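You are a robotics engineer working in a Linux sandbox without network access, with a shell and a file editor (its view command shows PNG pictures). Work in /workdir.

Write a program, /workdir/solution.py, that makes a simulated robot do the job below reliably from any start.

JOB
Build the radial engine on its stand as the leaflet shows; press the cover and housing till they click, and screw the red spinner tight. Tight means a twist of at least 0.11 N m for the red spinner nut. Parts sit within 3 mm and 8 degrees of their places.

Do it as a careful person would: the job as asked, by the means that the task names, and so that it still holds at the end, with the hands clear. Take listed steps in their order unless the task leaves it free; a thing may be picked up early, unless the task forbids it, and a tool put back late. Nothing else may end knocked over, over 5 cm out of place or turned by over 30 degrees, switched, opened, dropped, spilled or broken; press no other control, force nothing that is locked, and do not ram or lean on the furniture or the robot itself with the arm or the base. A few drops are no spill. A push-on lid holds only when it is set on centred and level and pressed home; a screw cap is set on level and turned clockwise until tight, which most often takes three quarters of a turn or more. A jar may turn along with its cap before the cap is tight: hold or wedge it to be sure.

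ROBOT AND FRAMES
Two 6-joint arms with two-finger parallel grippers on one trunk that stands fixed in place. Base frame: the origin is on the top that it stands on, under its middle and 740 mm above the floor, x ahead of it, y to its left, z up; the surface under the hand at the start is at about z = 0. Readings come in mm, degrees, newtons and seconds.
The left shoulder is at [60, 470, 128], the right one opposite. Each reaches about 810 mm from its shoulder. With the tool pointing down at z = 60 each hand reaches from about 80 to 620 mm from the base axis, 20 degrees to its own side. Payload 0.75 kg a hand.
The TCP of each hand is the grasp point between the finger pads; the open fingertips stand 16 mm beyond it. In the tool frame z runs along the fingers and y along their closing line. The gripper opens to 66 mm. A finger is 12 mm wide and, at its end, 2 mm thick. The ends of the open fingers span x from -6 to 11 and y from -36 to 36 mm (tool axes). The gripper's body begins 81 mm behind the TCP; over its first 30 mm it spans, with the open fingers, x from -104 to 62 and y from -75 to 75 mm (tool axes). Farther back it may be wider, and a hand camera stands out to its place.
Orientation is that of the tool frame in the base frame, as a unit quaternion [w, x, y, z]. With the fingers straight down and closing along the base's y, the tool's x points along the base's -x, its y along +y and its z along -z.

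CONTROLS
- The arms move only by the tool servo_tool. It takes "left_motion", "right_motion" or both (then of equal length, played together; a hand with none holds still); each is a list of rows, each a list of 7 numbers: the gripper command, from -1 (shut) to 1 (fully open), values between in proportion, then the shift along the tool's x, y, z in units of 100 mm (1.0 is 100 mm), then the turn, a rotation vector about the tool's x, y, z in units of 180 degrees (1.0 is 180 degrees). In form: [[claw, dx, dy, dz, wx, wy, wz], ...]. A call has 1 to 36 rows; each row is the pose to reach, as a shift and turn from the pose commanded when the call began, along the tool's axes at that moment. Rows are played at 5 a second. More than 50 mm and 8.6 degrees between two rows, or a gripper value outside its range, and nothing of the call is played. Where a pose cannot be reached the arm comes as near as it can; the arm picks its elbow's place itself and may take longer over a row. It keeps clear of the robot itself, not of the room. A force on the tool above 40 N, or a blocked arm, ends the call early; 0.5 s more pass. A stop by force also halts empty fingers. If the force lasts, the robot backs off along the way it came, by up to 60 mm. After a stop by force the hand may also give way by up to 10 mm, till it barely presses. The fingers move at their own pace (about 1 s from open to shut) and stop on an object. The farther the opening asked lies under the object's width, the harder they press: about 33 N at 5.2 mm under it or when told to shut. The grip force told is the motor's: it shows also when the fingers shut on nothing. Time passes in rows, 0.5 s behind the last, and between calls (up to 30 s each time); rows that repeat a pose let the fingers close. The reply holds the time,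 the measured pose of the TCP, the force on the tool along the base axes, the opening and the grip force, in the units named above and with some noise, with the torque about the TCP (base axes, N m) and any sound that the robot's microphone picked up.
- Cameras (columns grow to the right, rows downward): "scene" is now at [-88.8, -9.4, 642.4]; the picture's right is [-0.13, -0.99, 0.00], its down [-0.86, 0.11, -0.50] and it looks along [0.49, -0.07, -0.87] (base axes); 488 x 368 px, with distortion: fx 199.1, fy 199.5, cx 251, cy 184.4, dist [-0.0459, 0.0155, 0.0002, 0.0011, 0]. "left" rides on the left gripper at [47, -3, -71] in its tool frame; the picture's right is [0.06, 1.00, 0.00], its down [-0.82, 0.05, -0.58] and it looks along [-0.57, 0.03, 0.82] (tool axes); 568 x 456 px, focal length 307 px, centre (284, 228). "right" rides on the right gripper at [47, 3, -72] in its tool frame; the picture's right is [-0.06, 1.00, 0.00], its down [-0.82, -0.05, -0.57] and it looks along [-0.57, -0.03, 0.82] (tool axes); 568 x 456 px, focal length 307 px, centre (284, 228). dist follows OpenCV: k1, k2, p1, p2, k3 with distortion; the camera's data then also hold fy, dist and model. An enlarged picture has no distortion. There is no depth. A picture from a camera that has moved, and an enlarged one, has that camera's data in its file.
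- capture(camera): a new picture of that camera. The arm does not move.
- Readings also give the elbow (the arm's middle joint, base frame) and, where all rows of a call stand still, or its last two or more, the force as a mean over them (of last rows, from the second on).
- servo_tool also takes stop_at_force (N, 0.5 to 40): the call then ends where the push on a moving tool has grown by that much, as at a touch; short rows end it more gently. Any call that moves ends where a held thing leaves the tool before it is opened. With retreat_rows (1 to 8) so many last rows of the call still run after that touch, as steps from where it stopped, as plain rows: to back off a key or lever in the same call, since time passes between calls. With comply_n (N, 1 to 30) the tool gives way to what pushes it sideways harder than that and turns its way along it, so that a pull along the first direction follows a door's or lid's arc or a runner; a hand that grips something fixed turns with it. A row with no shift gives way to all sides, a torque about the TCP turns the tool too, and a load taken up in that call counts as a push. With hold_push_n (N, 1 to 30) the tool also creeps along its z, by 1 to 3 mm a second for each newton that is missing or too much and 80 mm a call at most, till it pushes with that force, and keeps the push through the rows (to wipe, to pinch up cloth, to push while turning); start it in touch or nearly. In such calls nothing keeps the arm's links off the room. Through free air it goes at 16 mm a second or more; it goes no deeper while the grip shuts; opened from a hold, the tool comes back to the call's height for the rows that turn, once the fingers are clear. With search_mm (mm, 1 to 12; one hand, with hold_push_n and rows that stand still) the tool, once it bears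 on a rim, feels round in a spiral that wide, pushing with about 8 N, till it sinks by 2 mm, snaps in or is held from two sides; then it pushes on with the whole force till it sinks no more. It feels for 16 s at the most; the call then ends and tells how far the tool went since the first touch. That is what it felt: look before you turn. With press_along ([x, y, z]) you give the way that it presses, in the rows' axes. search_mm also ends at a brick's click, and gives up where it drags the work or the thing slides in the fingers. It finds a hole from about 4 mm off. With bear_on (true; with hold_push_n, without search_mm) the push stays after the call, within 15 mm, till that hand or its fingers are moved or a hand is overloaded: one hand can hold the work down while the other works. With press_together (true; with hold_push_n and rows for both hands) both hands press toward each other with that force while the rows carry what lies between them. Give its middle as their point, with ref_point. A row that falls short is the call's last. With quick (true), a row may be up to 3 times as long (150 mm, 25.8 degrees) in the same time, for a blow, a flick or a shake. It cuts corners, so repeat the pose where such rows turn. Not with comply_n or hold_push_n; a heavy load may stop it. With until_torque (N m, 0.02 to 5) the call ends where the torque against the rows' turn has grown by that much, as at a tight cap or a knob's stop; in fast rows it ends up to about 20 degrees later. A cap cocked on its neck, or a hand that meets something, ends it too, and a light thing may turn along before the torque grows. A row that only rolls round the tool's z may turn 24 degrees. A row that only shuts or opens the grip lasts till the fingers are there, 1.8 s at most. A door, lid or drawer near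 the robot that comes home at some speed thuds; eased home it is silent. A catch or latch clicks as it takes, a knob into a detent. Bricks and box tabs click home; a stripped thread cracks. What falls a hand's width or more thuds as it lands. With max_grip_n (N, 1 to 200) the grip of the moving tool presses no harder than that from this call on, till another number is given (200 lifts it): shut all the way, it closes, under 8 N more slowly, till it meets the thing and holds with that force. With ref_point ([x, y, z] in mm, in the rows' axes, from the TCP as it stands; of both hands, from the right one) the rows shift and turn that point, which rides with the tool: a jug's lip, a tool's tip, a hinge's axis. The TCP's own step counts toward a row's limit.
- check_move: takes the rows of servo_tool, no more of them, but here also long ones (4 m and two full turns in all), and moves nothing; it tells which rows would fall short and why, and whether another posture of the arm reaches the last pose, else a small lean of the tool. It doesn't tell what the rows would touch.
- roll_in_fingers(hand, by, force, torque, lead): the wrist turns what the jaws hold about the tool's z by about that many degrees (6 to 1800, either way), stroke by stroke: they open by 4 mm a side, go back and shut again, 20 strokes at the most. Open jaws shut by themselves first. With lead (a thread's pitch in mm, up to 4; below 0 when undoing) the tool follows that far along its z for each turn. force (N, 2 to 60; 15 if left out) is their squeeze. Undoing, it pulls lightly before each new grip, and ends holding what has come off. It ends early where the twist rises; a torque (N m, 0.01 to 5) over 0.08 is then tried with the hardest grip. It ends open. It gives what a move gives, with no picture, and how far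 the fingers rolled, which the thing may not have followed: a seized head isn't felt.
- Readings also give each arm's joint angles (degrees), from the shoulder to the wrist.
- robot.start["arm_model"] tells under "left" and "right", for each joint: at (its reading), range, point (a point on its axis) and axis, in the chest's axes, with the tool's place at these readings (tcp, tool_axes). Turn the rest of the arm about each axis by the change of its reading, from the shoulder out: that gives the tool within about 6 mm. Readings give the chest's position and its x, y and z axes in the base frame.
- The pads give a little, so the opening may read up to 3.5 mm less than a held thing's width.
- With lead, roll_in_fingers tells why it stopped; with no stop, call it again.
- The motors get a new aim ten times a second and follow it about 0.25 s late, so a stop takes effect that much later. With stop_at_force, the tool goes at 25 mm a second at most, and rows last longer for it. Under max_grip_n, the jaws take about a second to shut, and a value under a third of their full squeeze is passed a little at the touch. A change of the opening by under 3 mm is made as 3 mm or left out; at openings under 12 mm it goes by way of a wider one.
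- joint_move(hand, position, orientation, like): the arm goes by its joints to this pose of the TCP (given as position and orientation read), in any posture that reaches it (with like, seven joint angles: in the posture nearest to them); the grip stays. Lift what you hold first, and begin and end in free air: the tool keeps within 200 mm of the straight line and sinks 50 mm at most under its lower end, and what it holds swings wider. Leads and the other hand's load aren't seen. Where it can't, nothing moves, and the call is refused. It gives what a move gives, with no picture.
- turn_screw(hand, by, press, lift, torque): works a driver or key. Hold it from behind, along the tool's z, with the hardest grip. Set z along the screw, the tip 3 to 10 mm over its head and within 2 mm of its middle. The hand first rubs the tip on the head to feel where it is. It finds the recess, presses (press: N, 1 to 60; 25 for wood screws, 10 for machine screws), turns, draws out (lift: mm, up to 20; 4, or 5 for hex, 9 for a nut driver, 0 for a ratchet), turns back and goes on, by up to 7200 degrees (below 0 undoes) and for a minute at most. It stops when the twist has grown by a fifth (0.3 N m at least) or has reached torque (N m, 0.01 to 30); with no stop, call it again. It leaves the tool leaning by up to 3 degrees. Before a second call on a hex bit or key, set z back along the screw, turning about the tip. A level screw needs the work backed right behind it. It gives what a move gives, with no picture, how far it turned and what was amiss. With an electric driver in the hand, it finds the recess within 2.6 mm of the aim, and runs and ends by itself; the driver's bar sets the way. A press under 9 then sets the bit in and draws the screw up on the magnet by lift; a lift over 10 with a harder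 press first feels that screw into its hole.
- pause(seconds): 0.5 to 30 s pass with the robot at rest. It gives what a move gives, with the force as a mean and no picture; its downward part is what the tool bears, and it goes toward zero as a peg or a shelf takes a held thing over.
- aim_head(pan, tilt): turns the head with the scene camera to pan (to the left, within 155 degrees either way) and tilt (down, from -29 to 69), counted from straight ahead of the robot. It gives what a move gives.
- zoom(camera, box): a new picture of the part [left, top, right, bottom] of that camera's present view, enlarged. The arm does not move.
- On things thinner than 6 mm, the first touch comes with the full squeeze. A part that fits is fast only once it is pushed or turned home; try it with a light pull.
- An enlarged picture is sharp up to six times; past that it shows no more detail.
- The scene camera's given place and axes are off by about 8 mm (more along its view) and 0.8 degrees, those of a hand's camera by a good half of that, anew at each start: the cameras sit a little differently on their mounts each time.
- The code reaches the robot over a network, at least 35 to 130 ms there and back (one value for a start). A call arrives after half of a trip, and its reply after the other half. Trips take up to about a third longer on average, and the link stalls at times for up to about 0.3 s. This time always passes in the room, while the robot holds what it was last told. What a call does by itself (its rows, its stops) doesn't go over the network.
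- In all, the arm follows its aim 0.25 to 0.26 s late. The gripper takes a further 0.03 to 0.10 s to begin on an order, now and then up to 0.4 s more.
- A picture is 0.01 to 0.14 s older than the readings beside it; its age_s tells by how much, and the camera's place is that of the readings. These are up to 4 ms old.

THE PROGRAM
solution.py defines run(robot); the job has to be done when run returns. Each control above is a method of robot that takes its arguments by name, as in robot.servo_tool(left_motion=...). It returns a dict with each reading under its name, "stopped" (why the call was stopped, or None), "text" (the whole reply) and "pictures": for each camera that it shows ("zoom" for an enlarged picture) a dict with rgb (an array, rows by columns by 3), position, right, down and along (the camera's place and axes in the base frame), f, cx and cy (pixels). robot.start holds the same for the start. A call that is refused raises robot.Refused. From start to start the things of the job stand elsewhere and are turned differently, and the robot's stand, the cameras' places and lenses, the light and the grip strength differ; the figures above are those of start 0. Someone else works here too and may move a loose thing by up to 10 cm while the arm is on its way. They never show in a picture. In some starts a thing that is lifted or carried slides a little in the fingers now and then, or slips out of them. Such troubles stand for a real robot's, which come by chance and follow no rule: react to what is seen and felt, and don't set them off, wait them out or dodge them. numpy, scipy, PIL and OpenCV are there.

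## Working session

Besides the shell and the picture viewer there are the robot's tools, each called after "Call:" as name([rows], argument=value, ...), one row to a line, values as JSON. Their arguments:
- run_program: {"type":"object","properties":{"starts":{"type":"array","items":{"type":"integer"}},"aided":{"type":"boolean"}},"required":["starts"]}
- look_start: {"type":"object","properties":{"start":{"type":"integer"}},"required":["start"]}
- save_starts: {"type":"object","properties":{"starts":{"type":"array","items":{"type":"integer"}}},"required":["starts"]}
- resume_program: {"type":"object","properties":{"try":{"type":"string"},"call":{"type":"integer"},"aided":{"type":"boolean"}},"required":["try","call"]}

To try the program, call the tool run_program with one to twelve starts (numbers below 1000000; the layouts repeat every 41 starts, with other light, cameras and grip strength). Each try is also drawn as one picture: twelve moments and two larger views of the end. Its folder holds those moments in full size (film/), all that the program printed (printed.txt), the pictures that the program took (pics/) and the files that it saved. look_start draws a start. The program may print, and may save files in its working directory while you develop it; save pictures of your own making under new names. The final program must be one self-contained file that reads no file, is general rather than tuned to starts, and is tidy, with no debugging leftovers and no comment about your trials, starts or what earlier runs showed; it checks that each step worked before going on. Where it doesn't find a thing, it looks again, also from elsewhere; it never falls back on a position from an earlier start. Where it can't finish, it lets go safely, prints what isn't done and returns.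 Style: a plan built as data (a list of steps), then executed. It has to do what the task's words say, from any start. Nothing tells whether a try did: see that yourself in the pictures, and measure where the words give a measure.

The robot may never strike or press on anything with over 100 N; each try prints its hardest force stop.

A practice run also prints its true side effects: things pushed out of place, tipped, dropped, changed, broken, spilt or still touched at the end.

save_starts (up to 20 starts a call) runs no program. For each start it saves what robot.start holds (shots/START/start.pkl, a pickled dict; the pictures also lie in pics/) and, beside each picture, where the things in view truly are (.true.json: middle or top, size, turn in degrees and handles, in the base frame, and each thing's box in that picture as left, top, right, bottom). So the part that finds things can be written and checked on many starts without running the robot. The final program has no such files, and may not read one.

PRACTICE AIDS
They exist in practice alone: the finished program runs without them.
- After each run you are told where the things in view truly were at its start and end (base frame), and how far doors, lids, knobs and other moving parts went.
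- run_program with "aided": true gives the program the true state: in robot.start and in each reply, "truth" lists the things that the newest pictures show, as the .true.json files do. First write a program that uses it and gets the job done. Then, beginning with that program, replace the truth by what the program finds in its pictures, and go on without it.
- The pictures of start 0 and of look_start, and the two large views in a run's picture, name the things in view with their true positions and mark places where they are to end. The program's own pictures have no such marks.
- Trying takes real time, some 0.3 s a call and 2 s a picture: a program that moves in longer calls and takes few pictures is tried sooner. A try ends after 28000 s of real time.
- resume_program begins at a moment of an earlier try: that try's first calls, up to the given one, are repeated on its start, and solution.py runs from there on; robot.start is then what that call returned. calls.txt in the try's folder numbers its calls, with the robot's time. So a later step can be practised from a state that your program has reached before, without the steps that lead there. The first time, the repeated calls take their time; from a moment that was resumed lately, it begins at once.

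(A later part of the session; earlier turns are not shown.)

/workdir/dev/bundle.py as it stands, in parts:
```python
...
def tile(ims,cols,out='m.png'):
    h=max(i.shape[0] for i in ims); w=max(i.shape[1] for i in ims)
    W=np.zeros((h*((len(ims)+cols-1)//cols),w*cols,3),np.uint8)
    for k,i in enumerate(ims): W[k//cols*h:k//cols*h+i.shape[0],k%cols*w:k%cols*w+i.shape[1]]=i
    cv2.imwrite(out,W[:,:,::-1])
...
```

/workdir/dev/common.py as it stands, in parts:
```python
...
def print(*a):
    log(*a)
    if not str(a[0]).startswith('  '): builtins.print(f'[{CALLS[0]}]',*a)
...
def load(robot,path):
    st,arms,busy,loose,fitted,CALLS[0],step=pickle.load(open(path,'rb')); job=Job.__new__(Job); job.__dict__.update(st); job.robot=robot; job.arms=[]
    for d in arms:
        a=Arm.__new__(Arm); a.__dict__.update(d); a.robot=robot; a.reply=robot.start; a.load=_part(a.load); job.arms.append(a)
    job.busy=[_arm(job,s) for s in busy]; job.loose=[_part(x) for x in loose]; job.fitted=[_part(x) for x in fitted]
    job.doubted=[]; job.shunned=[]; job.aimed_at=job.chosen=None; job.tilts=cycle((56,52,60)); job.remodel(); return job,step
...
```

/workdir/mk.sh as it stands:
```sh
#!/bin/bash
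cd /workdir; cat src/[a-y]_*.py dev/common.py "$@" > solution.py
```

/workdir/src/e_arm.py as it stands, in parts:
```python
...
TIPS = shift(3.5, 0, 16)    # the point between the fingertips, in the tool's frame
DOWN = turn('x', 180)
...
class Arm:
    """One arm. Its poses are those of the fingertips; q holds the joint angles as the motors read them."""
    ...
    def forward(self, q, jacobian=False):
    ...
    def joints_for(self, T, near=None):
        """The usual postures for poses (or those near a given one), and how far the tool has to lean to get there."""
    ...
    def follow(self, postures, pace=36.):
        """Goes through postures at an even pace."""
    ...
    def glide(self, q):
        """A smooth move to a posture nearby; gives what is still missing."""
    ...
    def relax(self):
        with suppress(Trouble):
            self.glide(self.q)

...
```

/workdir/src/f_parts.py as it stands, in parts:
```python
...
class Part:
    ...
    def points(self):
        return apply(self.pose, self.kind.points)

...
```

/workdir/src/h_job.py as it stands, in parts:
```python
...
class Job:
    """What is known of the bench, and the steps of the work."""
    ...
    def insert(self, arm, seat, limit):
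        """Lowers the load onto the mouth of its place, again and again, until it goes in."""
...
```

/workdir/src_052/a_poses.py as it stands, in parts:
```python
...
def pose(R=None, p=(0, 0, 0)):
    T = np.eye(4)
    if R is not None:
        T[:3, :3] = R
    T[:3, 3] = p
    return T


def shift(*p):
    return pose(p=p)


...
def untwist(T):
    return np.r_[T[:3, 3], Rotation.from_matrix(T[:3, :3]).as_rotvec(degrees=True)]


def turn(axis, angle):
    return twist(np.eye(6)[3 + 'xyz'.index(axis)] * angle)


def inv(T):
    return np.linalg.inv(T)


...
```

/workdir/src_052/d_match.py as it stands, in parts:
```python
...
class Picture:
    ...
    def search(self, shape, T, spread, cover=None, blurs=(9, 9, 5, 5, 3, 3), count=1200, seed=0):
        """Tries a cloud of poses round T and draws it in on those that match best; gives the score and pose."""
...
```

```bash
cd /workdir && cat dev/x_base.py | head -40; cat > dev/x_gap.py <<'EOF'
def run(robot):
    arm=Arm(robot,'left'); arm.opening=36
    P=builtins.print
    def gap(q):
        shoulder = (inv(arm.forward(q) @ shift(-15, 0, -126)) @ np.r_[arm.points[1], 1])[..., :3]
        return np.linalg.norm(np.abs(shoulder) - [0, 19, 0], axis=-1) - 162
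    def at(r,z,h,tilt,roll=0,az=-62): return shift(60,470,z)@turn('z',az)@shift(r,0,0)@turn('z',h)@turn('y',tilt)@turn('x',roll)@DOWN
    arm.follow([arm.joints_for(at(230,120,90,0))[0]])
    res=[]
    for h in (0,30,60,90,120,150):
      for tilt in (-26,-13,0,13,26):
        for z in (12,35):
            arm.follow([arm.joints_for(at(235,70,h,tilt))[0]])
            lo,hi=100,228
            while hi-lo>2:
                r=(lo+hi)/2; q=arm.joints_for(at(r,z,h,tilt),arm.q)[0]
                try: arm.glide(q); hi=r
                except robot.Refused as e: lo=r; why=str(e)
                except Trouble as e: lo=r; why='STOP '+str(arm.reply['stopped'])
            q=arm.joints_for(at(hi,z,h,tilt),arm.q)[0]
            res.append((h,tilt,z,hi,q+arm.trim,why))
            P(h,tilt,z,hi,gap(q).round(),q.round(),why[:50])
            arm.glide(arm.joints_for(at(235,70,h,tilt),arm.q)[0])
    pickle.dump(res,open('gap.pkl','wb'))
EOF
./mk.sh dev/x_gap.py
```

```text
def run(robot):
    robot=Spy(robot); job=Job(robot); arm=job.arms[0]; arm.opening=46
    job.park()
    def goal(r,z,h,tx=0,ty=0): return shift(60+r,475,z)@turn('x',tx)@turn('y',ty)@turn('z',h)@DOWN
    out=[]
    for h in (30,60,90,120,150,180,210,240,270,300,330):
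        try: job.travel(arm,goal(215,110,h))
        except Trouble as e: log(h,e); continue
        for r in (200,180,170,160,150,140,130,120,105):
            for z in (60,30,5):
                T=goal(r,z,h)@inv(TIPS)
                rep=robot.r.check_move(left_motion=[np.r_[arm.opening/33-1,untwist(inv(arm.aim)@T)/np.repeat([100,180],3)].tolist()])
                log('CHECK',h,r,z,arm.joints_for(goal(r,z,h))[0].round(),rep['text'][:330].replace('\n',' | '))
        for r in (200,180,170,160,150,140,130,120,105):
            try: arm.step(goal(r,60,h)); log('MOVE',h,r,'ok')
            except (robot.Refused,Trouble) as e: log('MOVE',h,r,e); break
        arm.relax(); arm.step(goal(215,110,h))
```

Call:
resume_program(try="064_start1042", call=4)

```text
start 1042: the program crashed; ended at 6 s after 0 calls; force stops 0; side effects: none; picture: runs/065_start1042/film.png
truly, at the start (base frame, mm): finned cylinder middle [350.0, 464.0, 16.0], turned -87.0 degrees; finned cylinder middle [533.0, 318.0, 15.0], turned 99.0 degrees; finned cylinder middle [451.0, 222.0, 18.0], turned -52.0 degrees; finned cylinder middle [461.0, 453.0, 16.0], turned 119.0 degrees; finned cylinder middle [431.0, 370.0, 18.0], turned -66.0 degrees; finned cylinder middle [362.0, 182.0, 18.0], turned 171.0 degrees; finned cylinder middle [227.0, 454.0, 16.0], turned -97.0 degrees; planet gear middle [356.0, -189.0, 12.0], turned -177.0 degrees; planet gear middle [333.0, -427.0, 7.0], turned 169.0 degrees; planet gear middle [372.0, -413.0, 12.0], turned -148.0 degrees; planet gear middle [316.0, -267.0, 12.0], turned -111.0 degrees; wooden propeller middle [220.0, -37.0, 12.0], turned -85.0 degrees; crankcase cover middle [445.0, -190.0, 18.0], turned -90.0 degrees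; blue gear housing middle [425.0, -323.0, 37.0], turned 28.0 degrees; red spinner nut middle [208.0, 240.0, 21.0], turned 168.0 degrees; putty pack middle [309.0, -655.0, 14.0], turned -90.0 degrees
truly, at the end (base frame, mm): finned cylinder middle [350.0, 464.0, 16.0], turned -87.0 degrees; finned cylinder middle [533.0, 318.0, 15.0], turned 99.0 degrees; finned cylinder middle [451.0, 222.0, 18.0], turned -52.0 degrees; finned cylinder middle [461.0, 453.0, 16.0], turned 119.0 degrees; finned cylinder middle [431.0, 370.0, 18.0], turned -66.0 degrees; finned cylinder middle [362.0, 182.0, 18.0], turned 171.0 degrees; finned cylinder middle [227.0, 454.0, 16.0], turned -97.0 degrees; planet gear middle [356.0, -189.0, 12.0], turned -177.0 degrees; planet gear middle [333.0, -427.0, 7.0], turned 169.0 degrees; planet gear middle [372.0, -413.0, 12.0], turned -148.0 degrees; planet gear middle [316.0, -267.0, 12.0], turned -111.0 degrees; wooden propeller middle [220.0, -37.0, 12.0], turned -85.0 degrees; crankcase cover middle [445.0, -190.0, 18.0], turned -90.0 degrees; blue gear housing middle [425.0, -323.0, 37.0], turned 28.0 degrees; red spinner nut middle [208.0, 240.0, 21.0], turned 168.0 degrees; grass pack middle [241.0, -655.0, 12.0], turned -91.0 degrees
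Traceback (most recent call last):
  File "solution.py", line 1701, in run
    arm=Arm(robot,'left'); arm.opening=36
  File "solution.py", line 515, in __init__
    self.mount = inv(reading(robot.start, side) @ TIPS) @ Picture(robot.start['pictures'][side]).camera
                                                                  ~~~~~~~~~~~~~~~~~~~~~~~^^^^^^
KeyError: 'left'
```

```bash
cd /workdir && cp final_061.py solution.py; ls runs | tail -1
```

```text
065_start1042
```

```bash
cd /workdir && sed -i "s/    arm=Arm(robot,'left'); arm.opening=36/    robot.start['pictures']=robot.capture(camera='left')['pictures']; arm=Arm(robot,'left'); arm.opening=36; arm.relax()/" dev/x_gap.py && ./mk.sh dev/x_gap.py
```

```text
(no output)
```

Call:
resume_program(try="064_start1042", call=4)

```text
start 1042: the program ran to its end; ended at 370 s after 485 calls; force stops 0; side effects: none; picture: runs/066_start1042/film.png
truly, at the start (base frame, mm): finned cylinder middle [350.0, 464.0, 16.0], turned -87.0 degrees; finned cylinder middle [533.0, 318.0, 15.0], turned 99.0 degrees; finned cylinder middle [451.0, 222.0, 18.0], turned -52.0 degrees; finned cylinder middle [461.0, 453.0, 16.0], turned 119.0 degrees; finned cylinder middle [431.0, 370.0, 18.0], turned -66.0 degrees; finned cylinder middle [362.0, 182.0, 18.0], turned 171.0 degrees; finned cylinder middle [227.0, 454.0, 16.0], turned -97.0 degrees; planet gear middle [356.0, -189.0, 12.0], turned -177.0 degrees; planet gear middle [333.0, -427.0, 7.0], turned 169.0 degrees; planet gear middle [372.0, -413.0, 12.0], turned -148.0 degrees; planet gear middle [316.0, -267.0, 12.0], turned -111.0 degrees; wooden propeller middle [220.0, -37.0, 12.0], turned -85.0 degrees; crankcase cover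 middle [445.0, -190.0, 18.0], turned -90.0 degrees; blue gear housing middle [425.0, -323.0, 37.0], turned 28.0 degrees; red spinner nut middle [208.0, 240.0, 21.0], turned 168.0 degrees; putty pack middle [309.0, -655.0, 14.0], turned -90.0 degrees
truly, at the end (base frame, mm): finned cylinder middle [350.0, 464.0, 16.0], turned -87.0 degrees; finned cylinder middle [533.0, 318.0, 15.0], turned 99.0 degrees; finned cylinder middle [451.0, 222.0, 18.0], turned -52.0 degrees; finned cylinder middle [461.0, 453.0, 16.0], turned 119.0 degrees; finned cylinder middle [431.0, 370.0, 18.0], turned -66.0 degrees; finned cylinder middle [362.0, 182.0, 18.0], turned 171.0 degrees; finned cylinder middle [227.0, 454.0, 16.0], turned -97.0 degrees; planet gear middle [356.0, -189.0, 12.0], turned -177.0 degrees; planet gear middle [333.0, -427.0, 7.0], turned 169.0 degrees; planet gear middle [372.0, -413.0, 12.0], turned -148.0 degrees; planet gear middle [316.0, -267.0, 12.0], turned -111.0 degrees; wooden propeller middle [220.0, -37.0, 12.0], turned -85.0 degrees; crankcase cover middle [445.0, -190.0, 18.0], turned -90.0 degrees; blue gear housing middle [425.0, -323.0, 37.0], turned 28.0 degrees; red spinner nut middle [208.0, 240.0, 21.0], turned 168.0 degrees; grass pack middle [241.0, -655.0, 12.0], turned -91.0 degrees
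e; nothing moved
90 0 12 156.0 -21.0 [ 63. -24. 156.  -0.  49. -89.] it found no way there; nothing moved
90 0 35 152.0 -19.0 [ 63. -30. 154.  -0.  56. -89.] it found no way there; nothing moved
90 13 12 156.0 -22.0 [  46.  -22.  155.   16.   51. -117.] it found no way there; nothing moved
90 13 35 154.0 -18.0 [  46.  -27.  153.   15.   58. -115.] it found no way there; nothing moved
90 26 12 156.0 -16.0 [  32.  -14.  153.   26.   58. -138.] it found no way there; nothing moved
90 26 35 154.0 -13.0 [  31.  -20.  151.   25.   64. -135.] it found no way there; nothing moved
120 -26 12 128.0 8.0 [ 88. -11. 151. -16.  63. -24.] STOP stopped (left hand): the arm was blocked (han
120 -26 35 126.0 8.0 [ 88. -16. 149. -15.  69. -26.] STOP stopped (left hand): the arm was blocked (han
120 -13 12 140.0 -3.0 [ 77. -19. 154. -11.  56. -38.] STOP stopped (left hand): the arm was blocked (han
120 -13 35 134.0 -5.0 [ 78. -25. 152. -10.  63. -39.] it found no way there; nothing moved
120 0 12 158.0 -7.0 [ 63. -23. 155.  -0.  48. -59.] it found no way there; nothing moved
120 0 35 144.0 -15.0 [ 63. -31. 155.  -0.  57. -59.] STOP stopped (left hand): the arm was blocked (han
120 13 12 166.0 -17.0 [ 47. -25. 157.  18.  46. -87.] it found no way there; nothing moved
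120 13 35 158.0 -19.0 [ 46. -32. 156.  16.  54. -85.] it found no way there; nothing moved
120 26 12 176.0 -21.0 [  31.  -20.  158.   36.   49. -117.] it found no way there; nothing moved
120 26 35 174.0 -18.0 [  30.  -26.  156.   32.   55. -112.] it found no way there; nothing moved
150 -26 12 110.0 16.0 [ 76. -10. 150.  -8.  65. -11.] STOP stopped (left hand): the arm was blocked (han
150 -26 35 112.0 20.0 [ 76. -14. 148.  -7.  72. -12.] STOP stopped (left hand): the arm was blocked (han
150 -13 12 128.0 6.0 [ 71. -19. 153.  -6.  58. -18.] it found no way there; nothing moved
150 -13 35 118.0 1.0 [ 71. -25. 152.  -5.  65. -18.] it found no way there; nothing moved
150 0 12 134.0 -17.0 [ 63. -29. 159.  -0.  50. -29.] it found no way there; nothing moved
150 0 35 126.0 -19.0 [ 63. -36. 157.  -0.  59. -29.] STOP stopped (left hand): the arm was blocked (han
150 13 12 150.0 -31.0 [ 51. -35. 163.  13.  43. -50.] it found no way there; nothing moved
150 13 35 146.0 -28.0 [ 50. -41. 160.  11.  51. -48.] it found no way there; nothing moved
150 26 12 198.0 -12.0 [ 41. -27. 163.  38.  33. -82.] it found no way there; nothing moved
150 26 35 166.0 -37.0 [ 34. -42. 164.  30.  47. -77.] it found no way there; nothing moved
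```

```bash
cd /workdir && cp final_061.py solution.py; ls runs | tail -1
```

```text
066_start1042
```

```bash
cd /workdir && head -34 runs/066_start1042/printed.txt | cut -c1-90; cat > dev/x_near.py <<'EOF'
_choose=Job.choose
def choose(self,kind,parts,seats,kept=None):
    parts=[min(parts,key=lambda p:np.hypot(p.pose[0,3]-60,abs(p.pose[1,3])-470))]
    return _choose(self,kind,parts,seats,kept)
Job.choose=choose
_glide=Arm.glide
def glide(self,q):
    try: return _glide(self,q)
    except self.robot.Refused:
        shoulder = (inv(self.forward(q) @ shift(-15, 0, -126)) @ np.r_[self.points[1], 1])[..., :3]
        print('refused',q,'trim',self.trim,'now',self.q,'gap',np.linalg.norm(np.abs(shoulder) - [0, 19, 0], axis=-1) - 162,'tips',untwist(self.forward(q+self.trim)@TIPS@DOWN)); raise
Arm.glide=glide
STOP='fit cylinder 2'
EOF
./mk.sh dev/x_near.py
```

```text
0 -26 12 228 -13.0 [  64.  -25.  162.   -7.   17. -172.] it found no way there; nothing mo
0 -26 35 228 -10.0 [  64.  -31.  160.   -6.   25. -172.] it found no way there; nothing mo
0 -13 12 202.0 -9.0 [ 59. -24. 157.   5.  34. 172.] it found no way there; nothing moved
0 -13 35 180.0 -26.0 [ 58. -35. 158.   5.  44. 172.] it found no way there; nothing moved
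0 0 12 146.0 -32.0 [ 58. -28. 158.   4.  50. 172.] it found no way there; nothing moved
0 0 35 142.0 -29.0 [ 57. -33. 156.   4.  58. 172.] it found no way there; nothing moved
0 13 12 124.0 -22.0 [ 58. -20. 154.   3.  59. 172.] it found no way there; nothing moved
0 13 35 122.0 -18.0 [ 58. -25. 152.   3.  66. 172.] it found no way there; nothing moved
0 26 12 114.0 -2.0 [ 58. -10. 149.   2.  67. 172.] it found no way there; nothing moved
0 26 35 116.0 4.0 [ 58. -14. 146.   2.  73. 172.] it found no way there; nothing moved
30 -26 12 228 -10.0 [ 81. -20. 159. -42.  30. -97.] it found no way there; nothing moved
30 -26 35 218.0 -18.0 [  82.  -28.  158.  -34.   37. -105.] it found no way there; nothing
30 -13 12 172.0 -41.0 [  74.  -30.  161.  -13.   40. -129.] it found no way there; nothing
30 -13 35 164.0 -43.0 [  74.  -37.  159.  -12.   49. -131.] it found no way there; nothing
30 0 12 160.0 -25.0 [  63.  -24.  156.   -0.   49. -149.] it found no way there; nothing m
30 0 35 152.0 -26.0 [  63.  -31.  154.   -0.   56. -149.] it found no way there; nothing m
30 13 12 144.0 -11.0 [  55.  -17.  151.    6.   58. -161.] it found no way there; nothing 
30 13 35 140.0 -9.0 [  55.  -22.  150.    6.   65. -160.] it found no way there; nothing m
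30 26 12 130.0 4.0 [  50.   -8.  147.    8.   66. -167.] it found no way there; nothing mo
30 26 35 130.0 8.0 [  50.  -12.  145.    8.   72. -166.] it found no way there; nothing mo
60 -26 12 194.0 -12.0 [ 92. -16. 156. -37.  47. -63.] it found no way there; nothing moved
60 -26 35 162.0 -38.0 [ 99. -28. 158. -31.  57. -64.] STOP stopped (left hand): the arm wa
60 -13 12 158.0 -39.0 [ 81. -27. 159. -18.  47. -89.] STOP stopped (left hand): the arm wa
60 -13 35 158.0 -34.0 [ 81. -32. 156. -16.  54. -92.] it found no way there; nothing moved
60 0 12 158.0 -27.0 [  63.  -24.  156.   -0.   49. -119.] it found no way there; nothing m
60 0 35 154.0 -25.0 [  63.  -30.  154.   -0.   56. -119.] it found no way there; nothing m
60 13 12 156.0 -12.0 [  50.  -17.  152.   12.   55. -140.] it found no way there; nothing 
60 13 35 150.0 -12.0 [  49.  -23.  150.   11.   62. -139.] it found no way there; nothing 
60 26 12 148.0 1.0 [  40.   -9.  148.   17.   63. -153.] it found no way there; nothing mo
60 26 35 144.0 2.0 [  39.  -14.  147.   16.   69. -152.] it found no way there; nothing mo
90 -26 12 170.0 8.0 [ 92. -11. 151. -27.  57. -42.] it found no way there; nothing moved
90 -26 35 146.0 -10.0 [ 96. -20. 152. -24.  65. -43.] it found no way there; nothing moved
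90 -13 12 154.0 -17.0 [ 81. -21. 155. -16.  52. -61.] it found no way there; nothing moved
90 -13 35 148.0 -18.0 [ 81. -27. 154. -14.  59. -63.] it found no way there; nothing moved
```

Call:
run_program(starts=[1042], aided=true)

```text
start 1042: the program ran to its end; ended at 212 s after 198 calls; force stops 0; side effects: none; picture: runs/067_start1042/film.png
truly, at the start (base frame, mm): finned cylinder middle [350.0, 464.0, 16.0], turned -87.0 degrees; finned cylinder middle [533.0, 318.0, 15.0], turned 99.0 degrees; finned cylinder middle [451.0, 222.0, 18.0], turned -52.0 degrees; finned cylinder middle [461.0, 453.0, 16.0], turned 119.0 degrees; finned cylinder middle [431.0, 370.0, 18.0], turned -66.0 degrees; finned cylinder middle [362.0, 182.0, 18.0], turned 171.0 degrees; finned cylinder middle [227.0, 454.0, 16.0], turned -97.0 degrees; planet gear middle [356.0, -189.0, 12.0], turned -177.0 degrees; planet gear middle [333.0, -427.0, 7.0], turned 169.0 degrees; planet gear middle [372.0, -413.0, 12.0], turned -148.0 degrees; planet gear middle [316.0, -267.0, 12.0], turned -111.0 degrees; wooden propeller middle [220.0, -37.0, 12.0], turned -85.0 degrees; crankcase cover middle [445.0, -190.0, 18.0], turned -90.0 degrees; blue gear housing middle [425.0, -323.0, 37.0], turned 28.0 degrees; red spinner nut middle [208.0, 240.0, 21.0], turned 168.0 degrees; putty pack middle [309.0, -655.0, 14.0], turned -90.0 degrees
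truly, at the end (base frame, mm): finned cylinder middle [350.0, 464.0, 16.0], turned -87.0 degrees; finned cylinder middle [533.0, 318.0, 15.0], turned 99.0 degrees; finned cylinder middle [451.0, 222.0, 18.0], turned -52.0 degrees; finned cylinder middle [461.0, 453.0, 16.0], turned 119.0 degrees; finned cylinder middle [431.0, 370.0, 18.0], turned -66.0 degrees; finned cylinder middle [362.0, 182.0, 18.0], turned 171.0 degrees; finned cylinder middle [227.0, 454.0, 16.0], turned -97.0 degrees; planet gear middle [356.0, -189.0, 12.0], turned -177.0 degrees; planet gear middle [333.0, -427.0, 7.0], turned 169.0 degrees; planet gear middle [372.0, -413.0, 12.0], turned -148.0 degrees; planet gear middle [316.0, -267.0, 12.0], turned -111.0 degrees; wooden propeller middle [220.0, -37.0, 12.0], turned -85.0 degrees; crankcase cover middle [445.0, -190.0, 18.0], turned -90.0 degrees; blue gear housing middle [425.0, -323.0, 37.0], turned 28.0 degrees; red spinner nut middle [208.0, 240.0, 21.0], turned 168.0 degrees; red tray middle [300.0, 665.0, 14.0], turned -90.0 degrees
[57] refused [-30.89  -5.72 150.71  30.93  58.98  36.25] trim [-0.29 -0.06  0.13 -0.01 -0.02 -0.35] now [-31.13 -11.23 149.24  29.44  64.95  39.68] gap 8.07641834840976 tips [224.35 455.39   6.28 -26.88 -23.99 -88.35]
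[57] Trouble: it found no way there; nothing moved.
[57] failed: fit cylinder 1
[82] refused [-30.89  -5.6  150.73  30.9   58.92  36.1 ] trim [-0.33 -0.02  0.04 -0.13  0.27 -0.15] now [-30.85 -11.02 149.23  29.34  64.68  39.76] gap 8.115962184799116 tips [223.71 455.3    6.35 -27.22 -23.9  -88.37]
[82] Trouble: it found no way there; nothing moved.
[82] failed: fit cylinder 1
[107] refused [-31.    -5.33 150.8   31.12  58.8   35.85] trim [-0.45 -0.01  0.07  0.09  0.06 -0.16] now [-30.87 -10.76 149.19  29.2   65.07  39.75] gap 8.030869674739733 tips [224.51 455.38   5.36 -27.11 -24.19 -87.92]
[107] Trouble: it found no way there; nothing moved.
[107] failed: fit cylinder 1
[132] refused [-24.57 -11.8  152.47  27.21  54.49  45.4 ] trim [-0.36  0.22  0.    0.06  0.08 -0.53] now [-24.66 -17.22 150.53  25.4   60.94  49.44] gap -0.25853652216767387 tips [225.5  454.88   6.87 -20.34 -18.81 -89.56]
[132] Trouble: it found no way there; nothing moved.
[132] failed: fit cylinder 1
[157] refused [-30.85  -5.56 150.73  30.97  59.    36.13] trim [-0.43 -0.04  0.25  0.18 -0.25 -0.42] now [-30.78 -10.69 148.89  29.18  65.39  39.88] gap 8.036182418354116 tips [224.32 455.16   5.53 -26.88 -24.13 -88.17]
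[157] Trouble: it found no way there; nothing moved.
[157] failed: fit cylinder 1
[182] refused [-24.56 -11.74 152.54  27.21  54.39  45.27] trim [-0.17  0.01  0.06  0.03 -0.05 -0.23] now [-24.83 -17.01 150.72  25.52  60.67  48.74] gap -0.4280382714140103 tips [225.5  454.67   6.6  -20.11 -18.73 -89.62]
[182] Trouble: it found no way there; nothing moved.
[182] failed: fit cylinder 1
[198] Not done: fit cylinder 1; fit cylinder 2; fit cylinder 3; fit cylinder 4; fit cylinder 5; fit cylinder 6; fit cylinder 7; set the cover on; press the cover till it clicks; fit gear 1; fit gear 2; fit gear 3; fit gear 4; set the housing on; press the housing till it clicks; put the propeller on; start the spinner on its thread; screw the spinner tight; set the propeller straight; take the hands away
[198] end t 211.4 real 188
```

```bash
cd /workdir && cp final_061.py solution.py; d=runs/$(ls runs | tail -1); grep "calibrated\|CHOOSE\|home_in" $d/log.txt | head -24 | cut -c1-200
```

```text
[29]    calibrated ('right',) [ 0.95  0.23 -0.21 -1.15 -1.63  0.18] [ -9.96 -18.71   1.02] [-0.18  0.02 -0.05  0.11  0.39 -0.  ]
[46]    calibrated ('left',) [-0.07  0.09  0.06 -0.18  2.26 -4.76] [ -2.97 -16.     0.44] [-0.32 -0.05 -0.07  0.02  0.42  0.06]
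[46]   CHOOSE cylinder [215.13 438.89   5.     0.     0.   -89.99] seat 154 left grasp 180 -26
[49]   CHOOSE cylinder [216.29 436.32   4.87  -6.54  -5.32 -96.05] seat 154 left grasp 0 -26
[52]   CHOOSE cylinder [215.93 435.85   5.06  -7.15  -6.09 -95.98] seat 154 left grasp 0 -26
[56]    home_in [-0.09 -0.18 -0.19  0.34  0.02  0.17] [ 1.8 -0.1  3. ]
[73]   CHOOSE cylinder [214.31 438.14   5.     0.     0.   -89.93] seat 154 left grasp 180 -26
[76]   CHOOSE cylinder [216.42 436.09   4.61  -6.43  -5.56 -96.  ] seat 154 left grasp 0 -26
[79]   CHOOSE cylinder [215.69 435.86   4.65  -7.18  -6.1  -96.11] seat 154 left grasp 0 -26
[81]    home_in [-0.34 -0.46  0.39  0.19 -0.14  0.16] [ 1.4 -1.2  4. ]
[98]   CHOOSE cylinder [215.12 439.73   5.     0.     0.   -89.97] seat 154 left grasp 180 -26
[101]   CHOOSE cylinder [216.34 436.27   4.47  -6.45  -5.44 -96.04] seat 154 left grasp 0 -26
[104]   CHOOSE cylinder [215.66 435.5    3.94  -7.34  -6.26 -95.98] seat 154 left grasp 0 -26
[106]    home_in [ 0.44  0.9   0.02 -0.33  0.03  0.2 ] [ 2.2 -0.9  3. ]
[123]   CHOOSE cylinder [215.13 438.89   5.     0.     0.   -89.99] seat 154 left grasp 180 -26
[126]   CHOOSE cylinder [216.27 435.96   4.06  -6.49  -5.61 -95.85] seat 154 left grasp 0 -18
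[129]   CHOOSE cylinder [215.83 435.72   4.59  -7.19  -6.11 -96.02] seat 154 left grasp 0 -18
[131]    home_in [-0.04 -0.07 -0.39  0.19 -0.08 -0.4 ] [ 1.1 -0.4  3.7]
[148]   CHOOSE cylinder [214.32 438.14   5.     0.     0.   -89.93] seat 154 left grasp 180 -26
[151]   CHOOSE cylinder [216.43 436.17   4.89  -6.22  -5.44 -96.09] seat 154 left grasp 0 -26
[154]   CHOOSE cylinder [215.61 435.4    4.78  -7.32  -6.14 -96.08] seat 154 left grasp 0 -26
[156]    home_in [ 0.29  0.03 -0.32 -0.32  0.22  0.2 ] [ 1.6 -0.9  3.4]
[173]   CHOOSE cylinder [215.12 439.73   5.     0.     0.   -89.97] seat 154 left grasp 180 -26
[176]   CHOOSE cylinder [216.41 436.17   4.82  -6.46  -5.4  -96.01] seat 154 left grasp 0 -18
```

```bash
cd /workdir && f=$(grep -l CHECK runs/05[3-5]*/log.txt 2>/dev/null | head -1); echo $f; grep "CHECK 90 \(170\|160\|150\|140\)\|MOVE 90\|CHECK 150 1[3-7]0 5 " $f | cut -c1-330
```

```text
runs/054_start34/log.txt
[24] CHECK 90 170 60 [ -0. -29. 148.  -0.  61. -90.] every row is in reach
[24] CHECK 90 170 30 [ -0. -24. 151.  -0.  53. -90.] every row is in reach
[24] CHECK 90 170 5 [ -0. -20. 154.  -0.  46. -90.] every row is in reach
[24] CHECK 90 160 60 [ -0. -31. 149.  -0.  62. -91.] every row is in reach
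[24] CHECK 90 160 30 [ -0. -27. 153.  -0.  54. -90.] every row is in reach
[24] CHECK 90 160 5 [ -0. -22. 156.  -0.  46. -90.] every row is in reach
[24] CHECK 90 150 60 [ -1. -34. 151.  -0.  63. -91.] every row is in reach
[24] CHECK 90 150 30 [ -1. -29. 155.  -0.  55. -91.] left hand would fall short: row 1 (row 1: the arm would meet the robot's body; short by 10.0 mm and 0.0 degrees; no clear posture reaches the last pose from here; it does with the tool turned by [0.0, 15.0, 0.0] degrees about the base axes)
[24] CHECK 90 150 5 [ -1. -24. 157.  -0.  47. -91.] left hand would fall short: row 1 (row 1: the arm would meet the robot's body; short by 21.0 mm and 0.0 degrees; no clear posture reaches the last pose from here; it does with the tool turned by [0.0, 15.0, 0.0] degrees about the base axes)
[24] CHECK 90 140 60 [ -1. -37. 152.  -0.  65. -91.] left hand would fall short: row 1 (row 1: the arm would meet the robot's body; short by 7.0 mm and 0.0 degrees; no clear posture reaches the last pose from here; it does with the tool turned by [21.0, 21.0, 0.0] degrees about the base axes)
[24] CHECK 90 140 30 [ -1. -32. 156.  -0.  56. -91.] left hand would fall short: row 1 (row 1: the arm would meet the robot's body; short by 21.0 mm and 0.0 degrees; no clear posture reaches the last pose from here)
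[24] CHECK 90 140 5 [ -1. -27. 159.  -0.  48. -91.] left hand would fall short: row 1 (row 1: the arm would meet the robot's body; short by 35.0 mm and 0.0 degrees; no clear posture reaches the last pose from here; it does with the tool turned by [0.0, 30.0, 0.0] degrees about the base axes)
[25] MOVE 90 200 ok
[26] MOVE 90 180 ok
[27] MOVE 90 170 ok
[28] MOVE 90 160 ok
[29] MOVE 90 150 ok
[30] MOVE 90 140 it found no way there; nothing moved
[43] CHECK 150 170 5 [ -1. -19. 153.  -0.  45. -31.] every row is in reach
[43] CHECK 150 160 5 [ -1. -21. 155.  -0.  46. -31.] every row is in reach
[43] CHECK 150 150 5 [ -1. -23. 157.  -0.  47. -31.] left hand would fall short: row 1 (row 1: the arm would meet the robot's body; short by 9.0 mm and 0.0 degrees; no clear posture reaches the last pose from here; it does with the tool turned by [-13.0, 7.0, 0.0] degrees about the base axes)
[43] CHECK 150 140 5 [ -1. -26. 159.  -0.  47. -31.] left hand would fall short: row 1 (row 1: the arm would meet the robot's body; short by 24.0 mm and 0.0 degrees; no clear posture reaches the last pose from here; it does with the tool turned by [-26.0, 15.0, 0.0] degrees about the base axes)
[43] CHECK 150 130 5 [ -1. -29. 160.  -0.  48. -31.] left hand would fall short: row 1 (row 1: the arm would meet the robot's body; short by 30.0 mm and 0.0 degrees; no clear posture reaches the last pose from here; it does with the tool turned by [-8.0, 29.0, 0.0] degrees about the base axes)
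```

```bash
cd /workdir && cat > dev/x_gap.py <<'EOF'
def run(robot):
    robot.start['pictures']=robot.capture(camera='left')['pictures']; arm=Arm(robot,'left'); arm.opening=42; arm.relax()
    def at(r,z,h,tilt,roll,az): return shift(60,470,z)@turn('z',az)@shift(r,0,0)@turn('z',h)@turn('x',roll)@turn('y',tilt)@DOWN
    res=[]; rng=np.random.default_rng(0); t0=time.time()
    for k in range(260):
        h,tilt,roll,az=rng.uniform(0,360),rng.uniform(-30,30),rng.choice([0,1])*rng.uniform(-25,25),rng.uniform(-75,10)
        q,miss=arm.joints_for(at(260,150,h,tilt,roll,az))
        if miss>2: continue
        arm.follow([q])
        for z in (rng.uniform(3,14),rng.uniform(14,60)):
            rs=np.linspace(240,100,36)
            Ts=np.array([at(r,z,h,tilt,roll,az) for r in rs])
            rep=robot.check_move(left_motion=[np.r_[arm.opening/33-1,untwist(inv(arm.aim)@T@inv(TIPS))/np.repeat([100,180],3)].tolist() for T in Ts])
            res.append((h,tilt,roll,az,z,Ts,*arm.joints_for(Ts),rep['text']))
        if time.time()-t0>1200: break
    pickle.dump(res,open('gap.pkl','wb')); builtins.print(len(res))
EOF
./mk.sh dev/x_gap.py
```

```text
(no output)
```

Call:
resume_program(try="064_start1042", call=4)

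```text
start 1042: the program ran to its end; ended at 1136 s after 783 calls; force stops 0; side effects: none; picture: runs/068_start1042/film.png
truly, at the start (base frame, mm): finned cylinder middle [350.0, 464.0, 16.0], turned -87.0 degrees; finned cylinder middle [533.0, 318.0, 15.0], turned 99.0 degrees; finned cylinder middle [451.0, 222.0, 18.0], turned -52.0 degrees; finned cylinder middle [461.0, 453.0, 16.0], turned 119.0 degrees; finned cylinder middle [431.0, 370.0, 18.0], turned -66.0 degrees; finned cylinder middle [362.0, 182.0, 18.0], turned 171.0 degrees; finned cylinder middle [227.0, 454.0, 16.0], turned -97.0 degrees; planet gear middle [356.0, -189.0, 12.0], turned -177.0 degrees; planet gear middle [333.0, -427.0, 7.0], turned 169.0 degrees; planet gear middle [372.0, -413.0, 12.0], turned -148.0 degrees; planet gear middle [316.0, -267.0, 12.0], turned -111.0 degrees; wooden propeller middle [220.0, -37.0, 12.0], turned -85.0 degrees; crankcase cover middle [445.0, -190.0, 18.0], turned -90.0 degrees; blue gear housing middle [425.0, -323.0, 37.0], turned 28.0 degrees; red spinner nut middle [208.0, 240.0, 21.0], turned 168.0 degrees; putty pack middle [309.0, -655.0, 14.0], turned -90.0 degrees
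truly, at the end (base frame, mm): finned cylinder middle [350.0, 464.0, 16.0], turned -87.0 degrees; finned cylinder middle [533.0, 318.0, 15.0], turned 99.0 degrees; finned cylinder middle [451.0, 222.0, 18.0], turned -52.0 degrees; finned cylinder middle [461.0, 453.0, 16.0], turned 119.0 degrees; finned cylinder middle [431.0, 370.0, 18.0], turned -66.0 degrees; finned cylinder middle [362.0, 182.0, 18.0], turned 171.0 degrees; finned cylinder middle [227.0, 454.0, 16.0], turned -97.0 degrees; planet gear middle [356.0, -189.0, 12.0], turned -177.0 degrees; planet gear middle [333.0, -427.0, 7.0], turned 169.0 degrees; planet gear middle [372.0, -413.0, 12.0], turned -148.0 degrees; planet gear middle [316.0, -267.0, 12.0], turned -111.0 degrees; wooden propeller middle [220.0, -37.0, 12.0], turned -85.0 degrees; crankcase cover middle [445.0, -190.0, 18.0], turned -90.0 degrees; blue gear housing middle [425.0, -323.0, 37.0], turned 28.0 degrees; red spinner nut middle [208.0, 240.0, 21.0], turned 168.0 degrees; grass pack middle [241.0, -655.0, 12.0], turned -91.0 degrees
508
```

```bash
cd /workdir && cp final_061.py solution.py; d=runs/$(ls runs | tail -1); echo $d; python3 -c "
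import pickle,re,collections
R=pickle.load(open('$d/gap.pkl','rb'))
for r in R[:5]: print([round(float(x)) for x in r[:5]],r[-1][:420])
print(collections.Counter((re.findall(r'\(row \d+: ([a-z \']+)',r[-1]) or ['ok'])[0] for r in R))
"
```

```text
runs/068_start1042
[229, -14, 0, -6, 13] left hand would fall short: row 25, 26, 27, 28, 29, 30, 31, 32, 33, 34, 35, 36 (row 25: the arm would meet the robot's body; short by 5.0 mm and 0.0 degrees; no clear posture reaches the last pose from here)
[229, -14, 0, -6, 42] left hand would fall short: row 27, 28, 29, 30, 31, 32, 33, 34, 35, 36 (row 27: the arm would meet the robot's body; short by 5.0 mm and 0.0 degrees; no clear posture reaches the last pose from here)
[263, 3, 0, -6, 3] left hand would fall short: row 22, 23, 24, 25, 26, 27, 28, 29, 30, 31, 32, 33, 34, 35, 36 (row 22: the arm would meet the robot's body; short by 6.0 mm and 0.0 degrees; no clear posture reaches the last pose from here)
[263, 3, 0, -6, 53] left hand would fall short: row 26, 27, 28, 29, 30, 31, 32, 33, 34, 35, 36 (row 26: the arm would meet the robot's body; short by 7.0 mm and 0.0 degrees; no clear posture reaches the last pose from here)
[12, 14, 18, -29, 6] left hand would fall short: row 30, 31, 32, 33, 34, 35, 36 (row 30: the arm would meet the robot's body; short by 7.0 mm and 0.0 degrees; no clear posture reaches the last pose from here)
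Counter({"the arm would meet the robot's body": 500, 'joint ': 8})
```

```bash
cd /workdir && cat > dev/gap3.py <<'EOF'
import pickle,re,numpy as np
from scipy.optimize import least_squares
np.set_printoptions(precision=1,suppress=True,linewidth=200)
R=pickle.load(open('/workdir/runs/068_start1042/gap.pkl','rb'))
TIPS=np.eye(4); TIPS[:3,3]=3.5,0,16
B=[];M=[];Q=[]
for h,tilt,roll,az,z,Ts,q,miss,text in R:
    m=re.search(r"\(row (\d+): the arm would meet",text)
    if not m or int(m[1])==1: continue
    k=int(m[1])-1; B.append((Ts[k]+Ts[k-1])/2@np.linalg.inv(TIPS)); M.append((h,tilt,roll,az,z,240-4*k+2)); Q.append(q[k])
B=np.array(B); M=np.array(M); Q=np.array(Q); I=np.linalg.inv(B)
def gaps(p):
    p=p.reshape(-1,5)
    s=(I@np.c_[np.full(len(p),60),np.full(len(p),470),p[:,3],np.ones(len(p))].T)[:,:3].transpose(0,2,1).copy()
    s[...,1]=np.abs(s[...,1])
    return np.linalg.norm(s-p[:,:3],axis=2)-p[:,4]
if __name__=='__main__':
    print(len(B),np.percentile(M[:,5],[0,10,50,90,100]))
    rng=np.random.default_rng(0)
    for n in (1,2,3,4):
        best=None
        for t in range(25):
            p0=(rng.normal(size=(n,5))*[50,25,50,40,20]+[-10,30,-90,70,110]).ravel()
            r=least_squares(lambda p:np.r_[gaps(p).min(1),.01*(p-np.tile([-10,30,-90,70,110],n))],p0,loss='soft_l1',f_scale=3,max_nfev=60)
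            if best is None or r.cost<best.cost: best=r
        g=gaps(best.x); e=g.min(1)
        print(n,'rms',e.std().round(1),np.percentile(e,[0,1,5,95,99,100]),np.bincount(g.argmin(1))); print(best.x.reshape(-1,5))
    for k in np.argsort(-e)[:8]: print(e[k].round(),M[k],Q[k])
EOF
OMP_NUM_THREADS=1 python3 dev/gap3.py
```

```text
491 [106. 126. 150. 186. 238.]
1 rms 9.4 [-16.9 -14.2 -12.   17.8  27.2  52.7] [491]
[[ -0.3  20.7 -62.3  35.6 157.8]]
2 rms 6.0 [-22.2 -13.8  -9.4   9.3  13.5  26.1] [367 124]
[[   1.5   25.4  -40.1   51.1  140. ]
 [  -8.4    4.7 -135.1 -197.4  382.6]]
3 rms 5.4 [-23.4 -12.1  -9.2   7.4  11.3  25. ] [285  97 109]
[[   0.7   27.4  -51.1   38.4  145.4]
 [   3.2   20.5   -1.8   65.2  125.4]
 [  -8.9    2.3 -143.6 -190.7  383.8]]
4 rms 5.1 [-18.2 -11.8  -8.6   8.4  11.3  16.3] [129 108  41 213]
[[  -2.9   26.6  -92.1 -129.1  280. ]
 [  25.4   48.3  -35.3   31.9  116.2]
 [ -18.1  -53.6 -198.7  -58.4  321.3]
 [   0.1   23.3  -27.9   58.5  134. ]]
16.0 [ 46.7 -14.4  -8.9 -33.9  40.1 182. ] [  43.4  -38.   159.2  -10.4   43.9 -116.1]
13.0 [309.7  -6.7   0.    8.7  23.1 170. ] [-17.2 -27.4 155.4   7.7  48.7 116.3]
12.0 [ 58.8 -24.7  -0.  -20.4  46.5 174. ] [ 53.2 -29.2 155.6 -29.5  58.1 -71.5]
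11.0 [312.6 -11.    0.  -13.6  26.9 170. ] [  0.1 -30.1 156.8  12.9  48.6 110.9]
11.0 [184.7 -28.7 -14.6   0.8  49.3 118. ] [  8.8  -9.7 142.2  -5.6  79.   20.6]
11.0 [211.9 -22.2 -20.8 -47.5  35.7 130. ] [ 51.2  -6.6 141.4  -2.8  75.1  41.1]
11.0 [ 42.8  -4.4   6.2 -42.9  24.6 162. ] [  53.7  -24.5  153.2   -9.    54.  -121.3]
10.0 [ 63.1  10.5  -0.  -47.   23.2 162. ] [  36.7  -20.7  150.9   10.    56.5 -133.2]
```

```bash
cd /workdir && cat > dev/gap4.py <<'EOF'
import sys; sys.path.insert(0,'dev')
from gap3 import *
def cone(p):
    out=[]
    for x,y,z,k,R in p.reshape(-1,5):
        for s in (1,-1):
            w=B@[x,s*y,z,1]; out.append(np.hypot(w[:,0]-60,w[:,1]-470)+k/100*w[:,2]-R)
    return np.transpose(out)
def shared(p):   # tool points with radii, against one sphere on the axis
    h=p[0]; return gaps(np.array([[x,y,z,h,R] for x,y,z,R in p[1:].reshape(-1,4)]))
rng=np.random.default_rng(0)
for name,f,mu,sd in (('pair1',gaps,[-10,30,-90,50,130],[40,25,50,40,20]),('pair2',gaps,[-10,30,-90,50,130]*2,[40,25,50,60,20]*2),('cone1',cone,[-10,30,-90,30,130],[40,25,50,20,20]),('cone2',cone,[-10,30,-90,30,130]*2,[40,25,50,20,20]*2),('shared2',shared,[40]+[-10,30,-90,130]*2,[40]+[40,25,50,20]*2)):
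    best=None; mu=np.array(mu,float)
    def res(p):
        e=f(p).min(1); return np.r_[np.where(e>0,3*e,e),.02*(p-mu)]
    for t in range(15):
        r=least_squares(res,mu+rng.normal(size=len(mu))*sd,max_nfev=60)
        if best is None or r.cost<best.cost: best=r
    g=f(best.x); e=g.min(1)
    print(name,'rms',e.std().round(1),np.percentile(e,[0,1,5,50,95,99,100]),best.x)
EOF
OMP_NUM_THREADS=1 python3 dev/gap4.py
```

```text
pair1 rms 9.8 [-34.8 -30.5 -23.8  -8.5   7.   14.3  29.8] [ -5.8   9.  -72.1  17.  186.8]
pair2 rms 6.1 [-29.1 -19.6 -15.4  -4.8   4.2   7.4  11.6] [ -14.9    0.6 -150.4 -128.4  339.4    2.    24.1  -38.6   55.2  144.2]
cone1 rms 10.5 [-35.8 -31.7 -26.8  -9.4   8.1  15.7  36.2] [ -4.8  11.  -72.8  42.  205.9]
cone2 rms 8.0 [-41.  -28.7 -19.   -5.9   4.7   7.4  24.3] [   2.2   24.5  -35.7   18.4  154.3  -10.6    8.7 -133.3  109.8  325.1]
shared2 rms 6.8 [-41.6 -23.2 -16.3  -5.2   4.3   8.5  18.3] [  39.1  -12.3   11.6 -178.1  215.7    1.4   24.1  -33.5  146. ]
```

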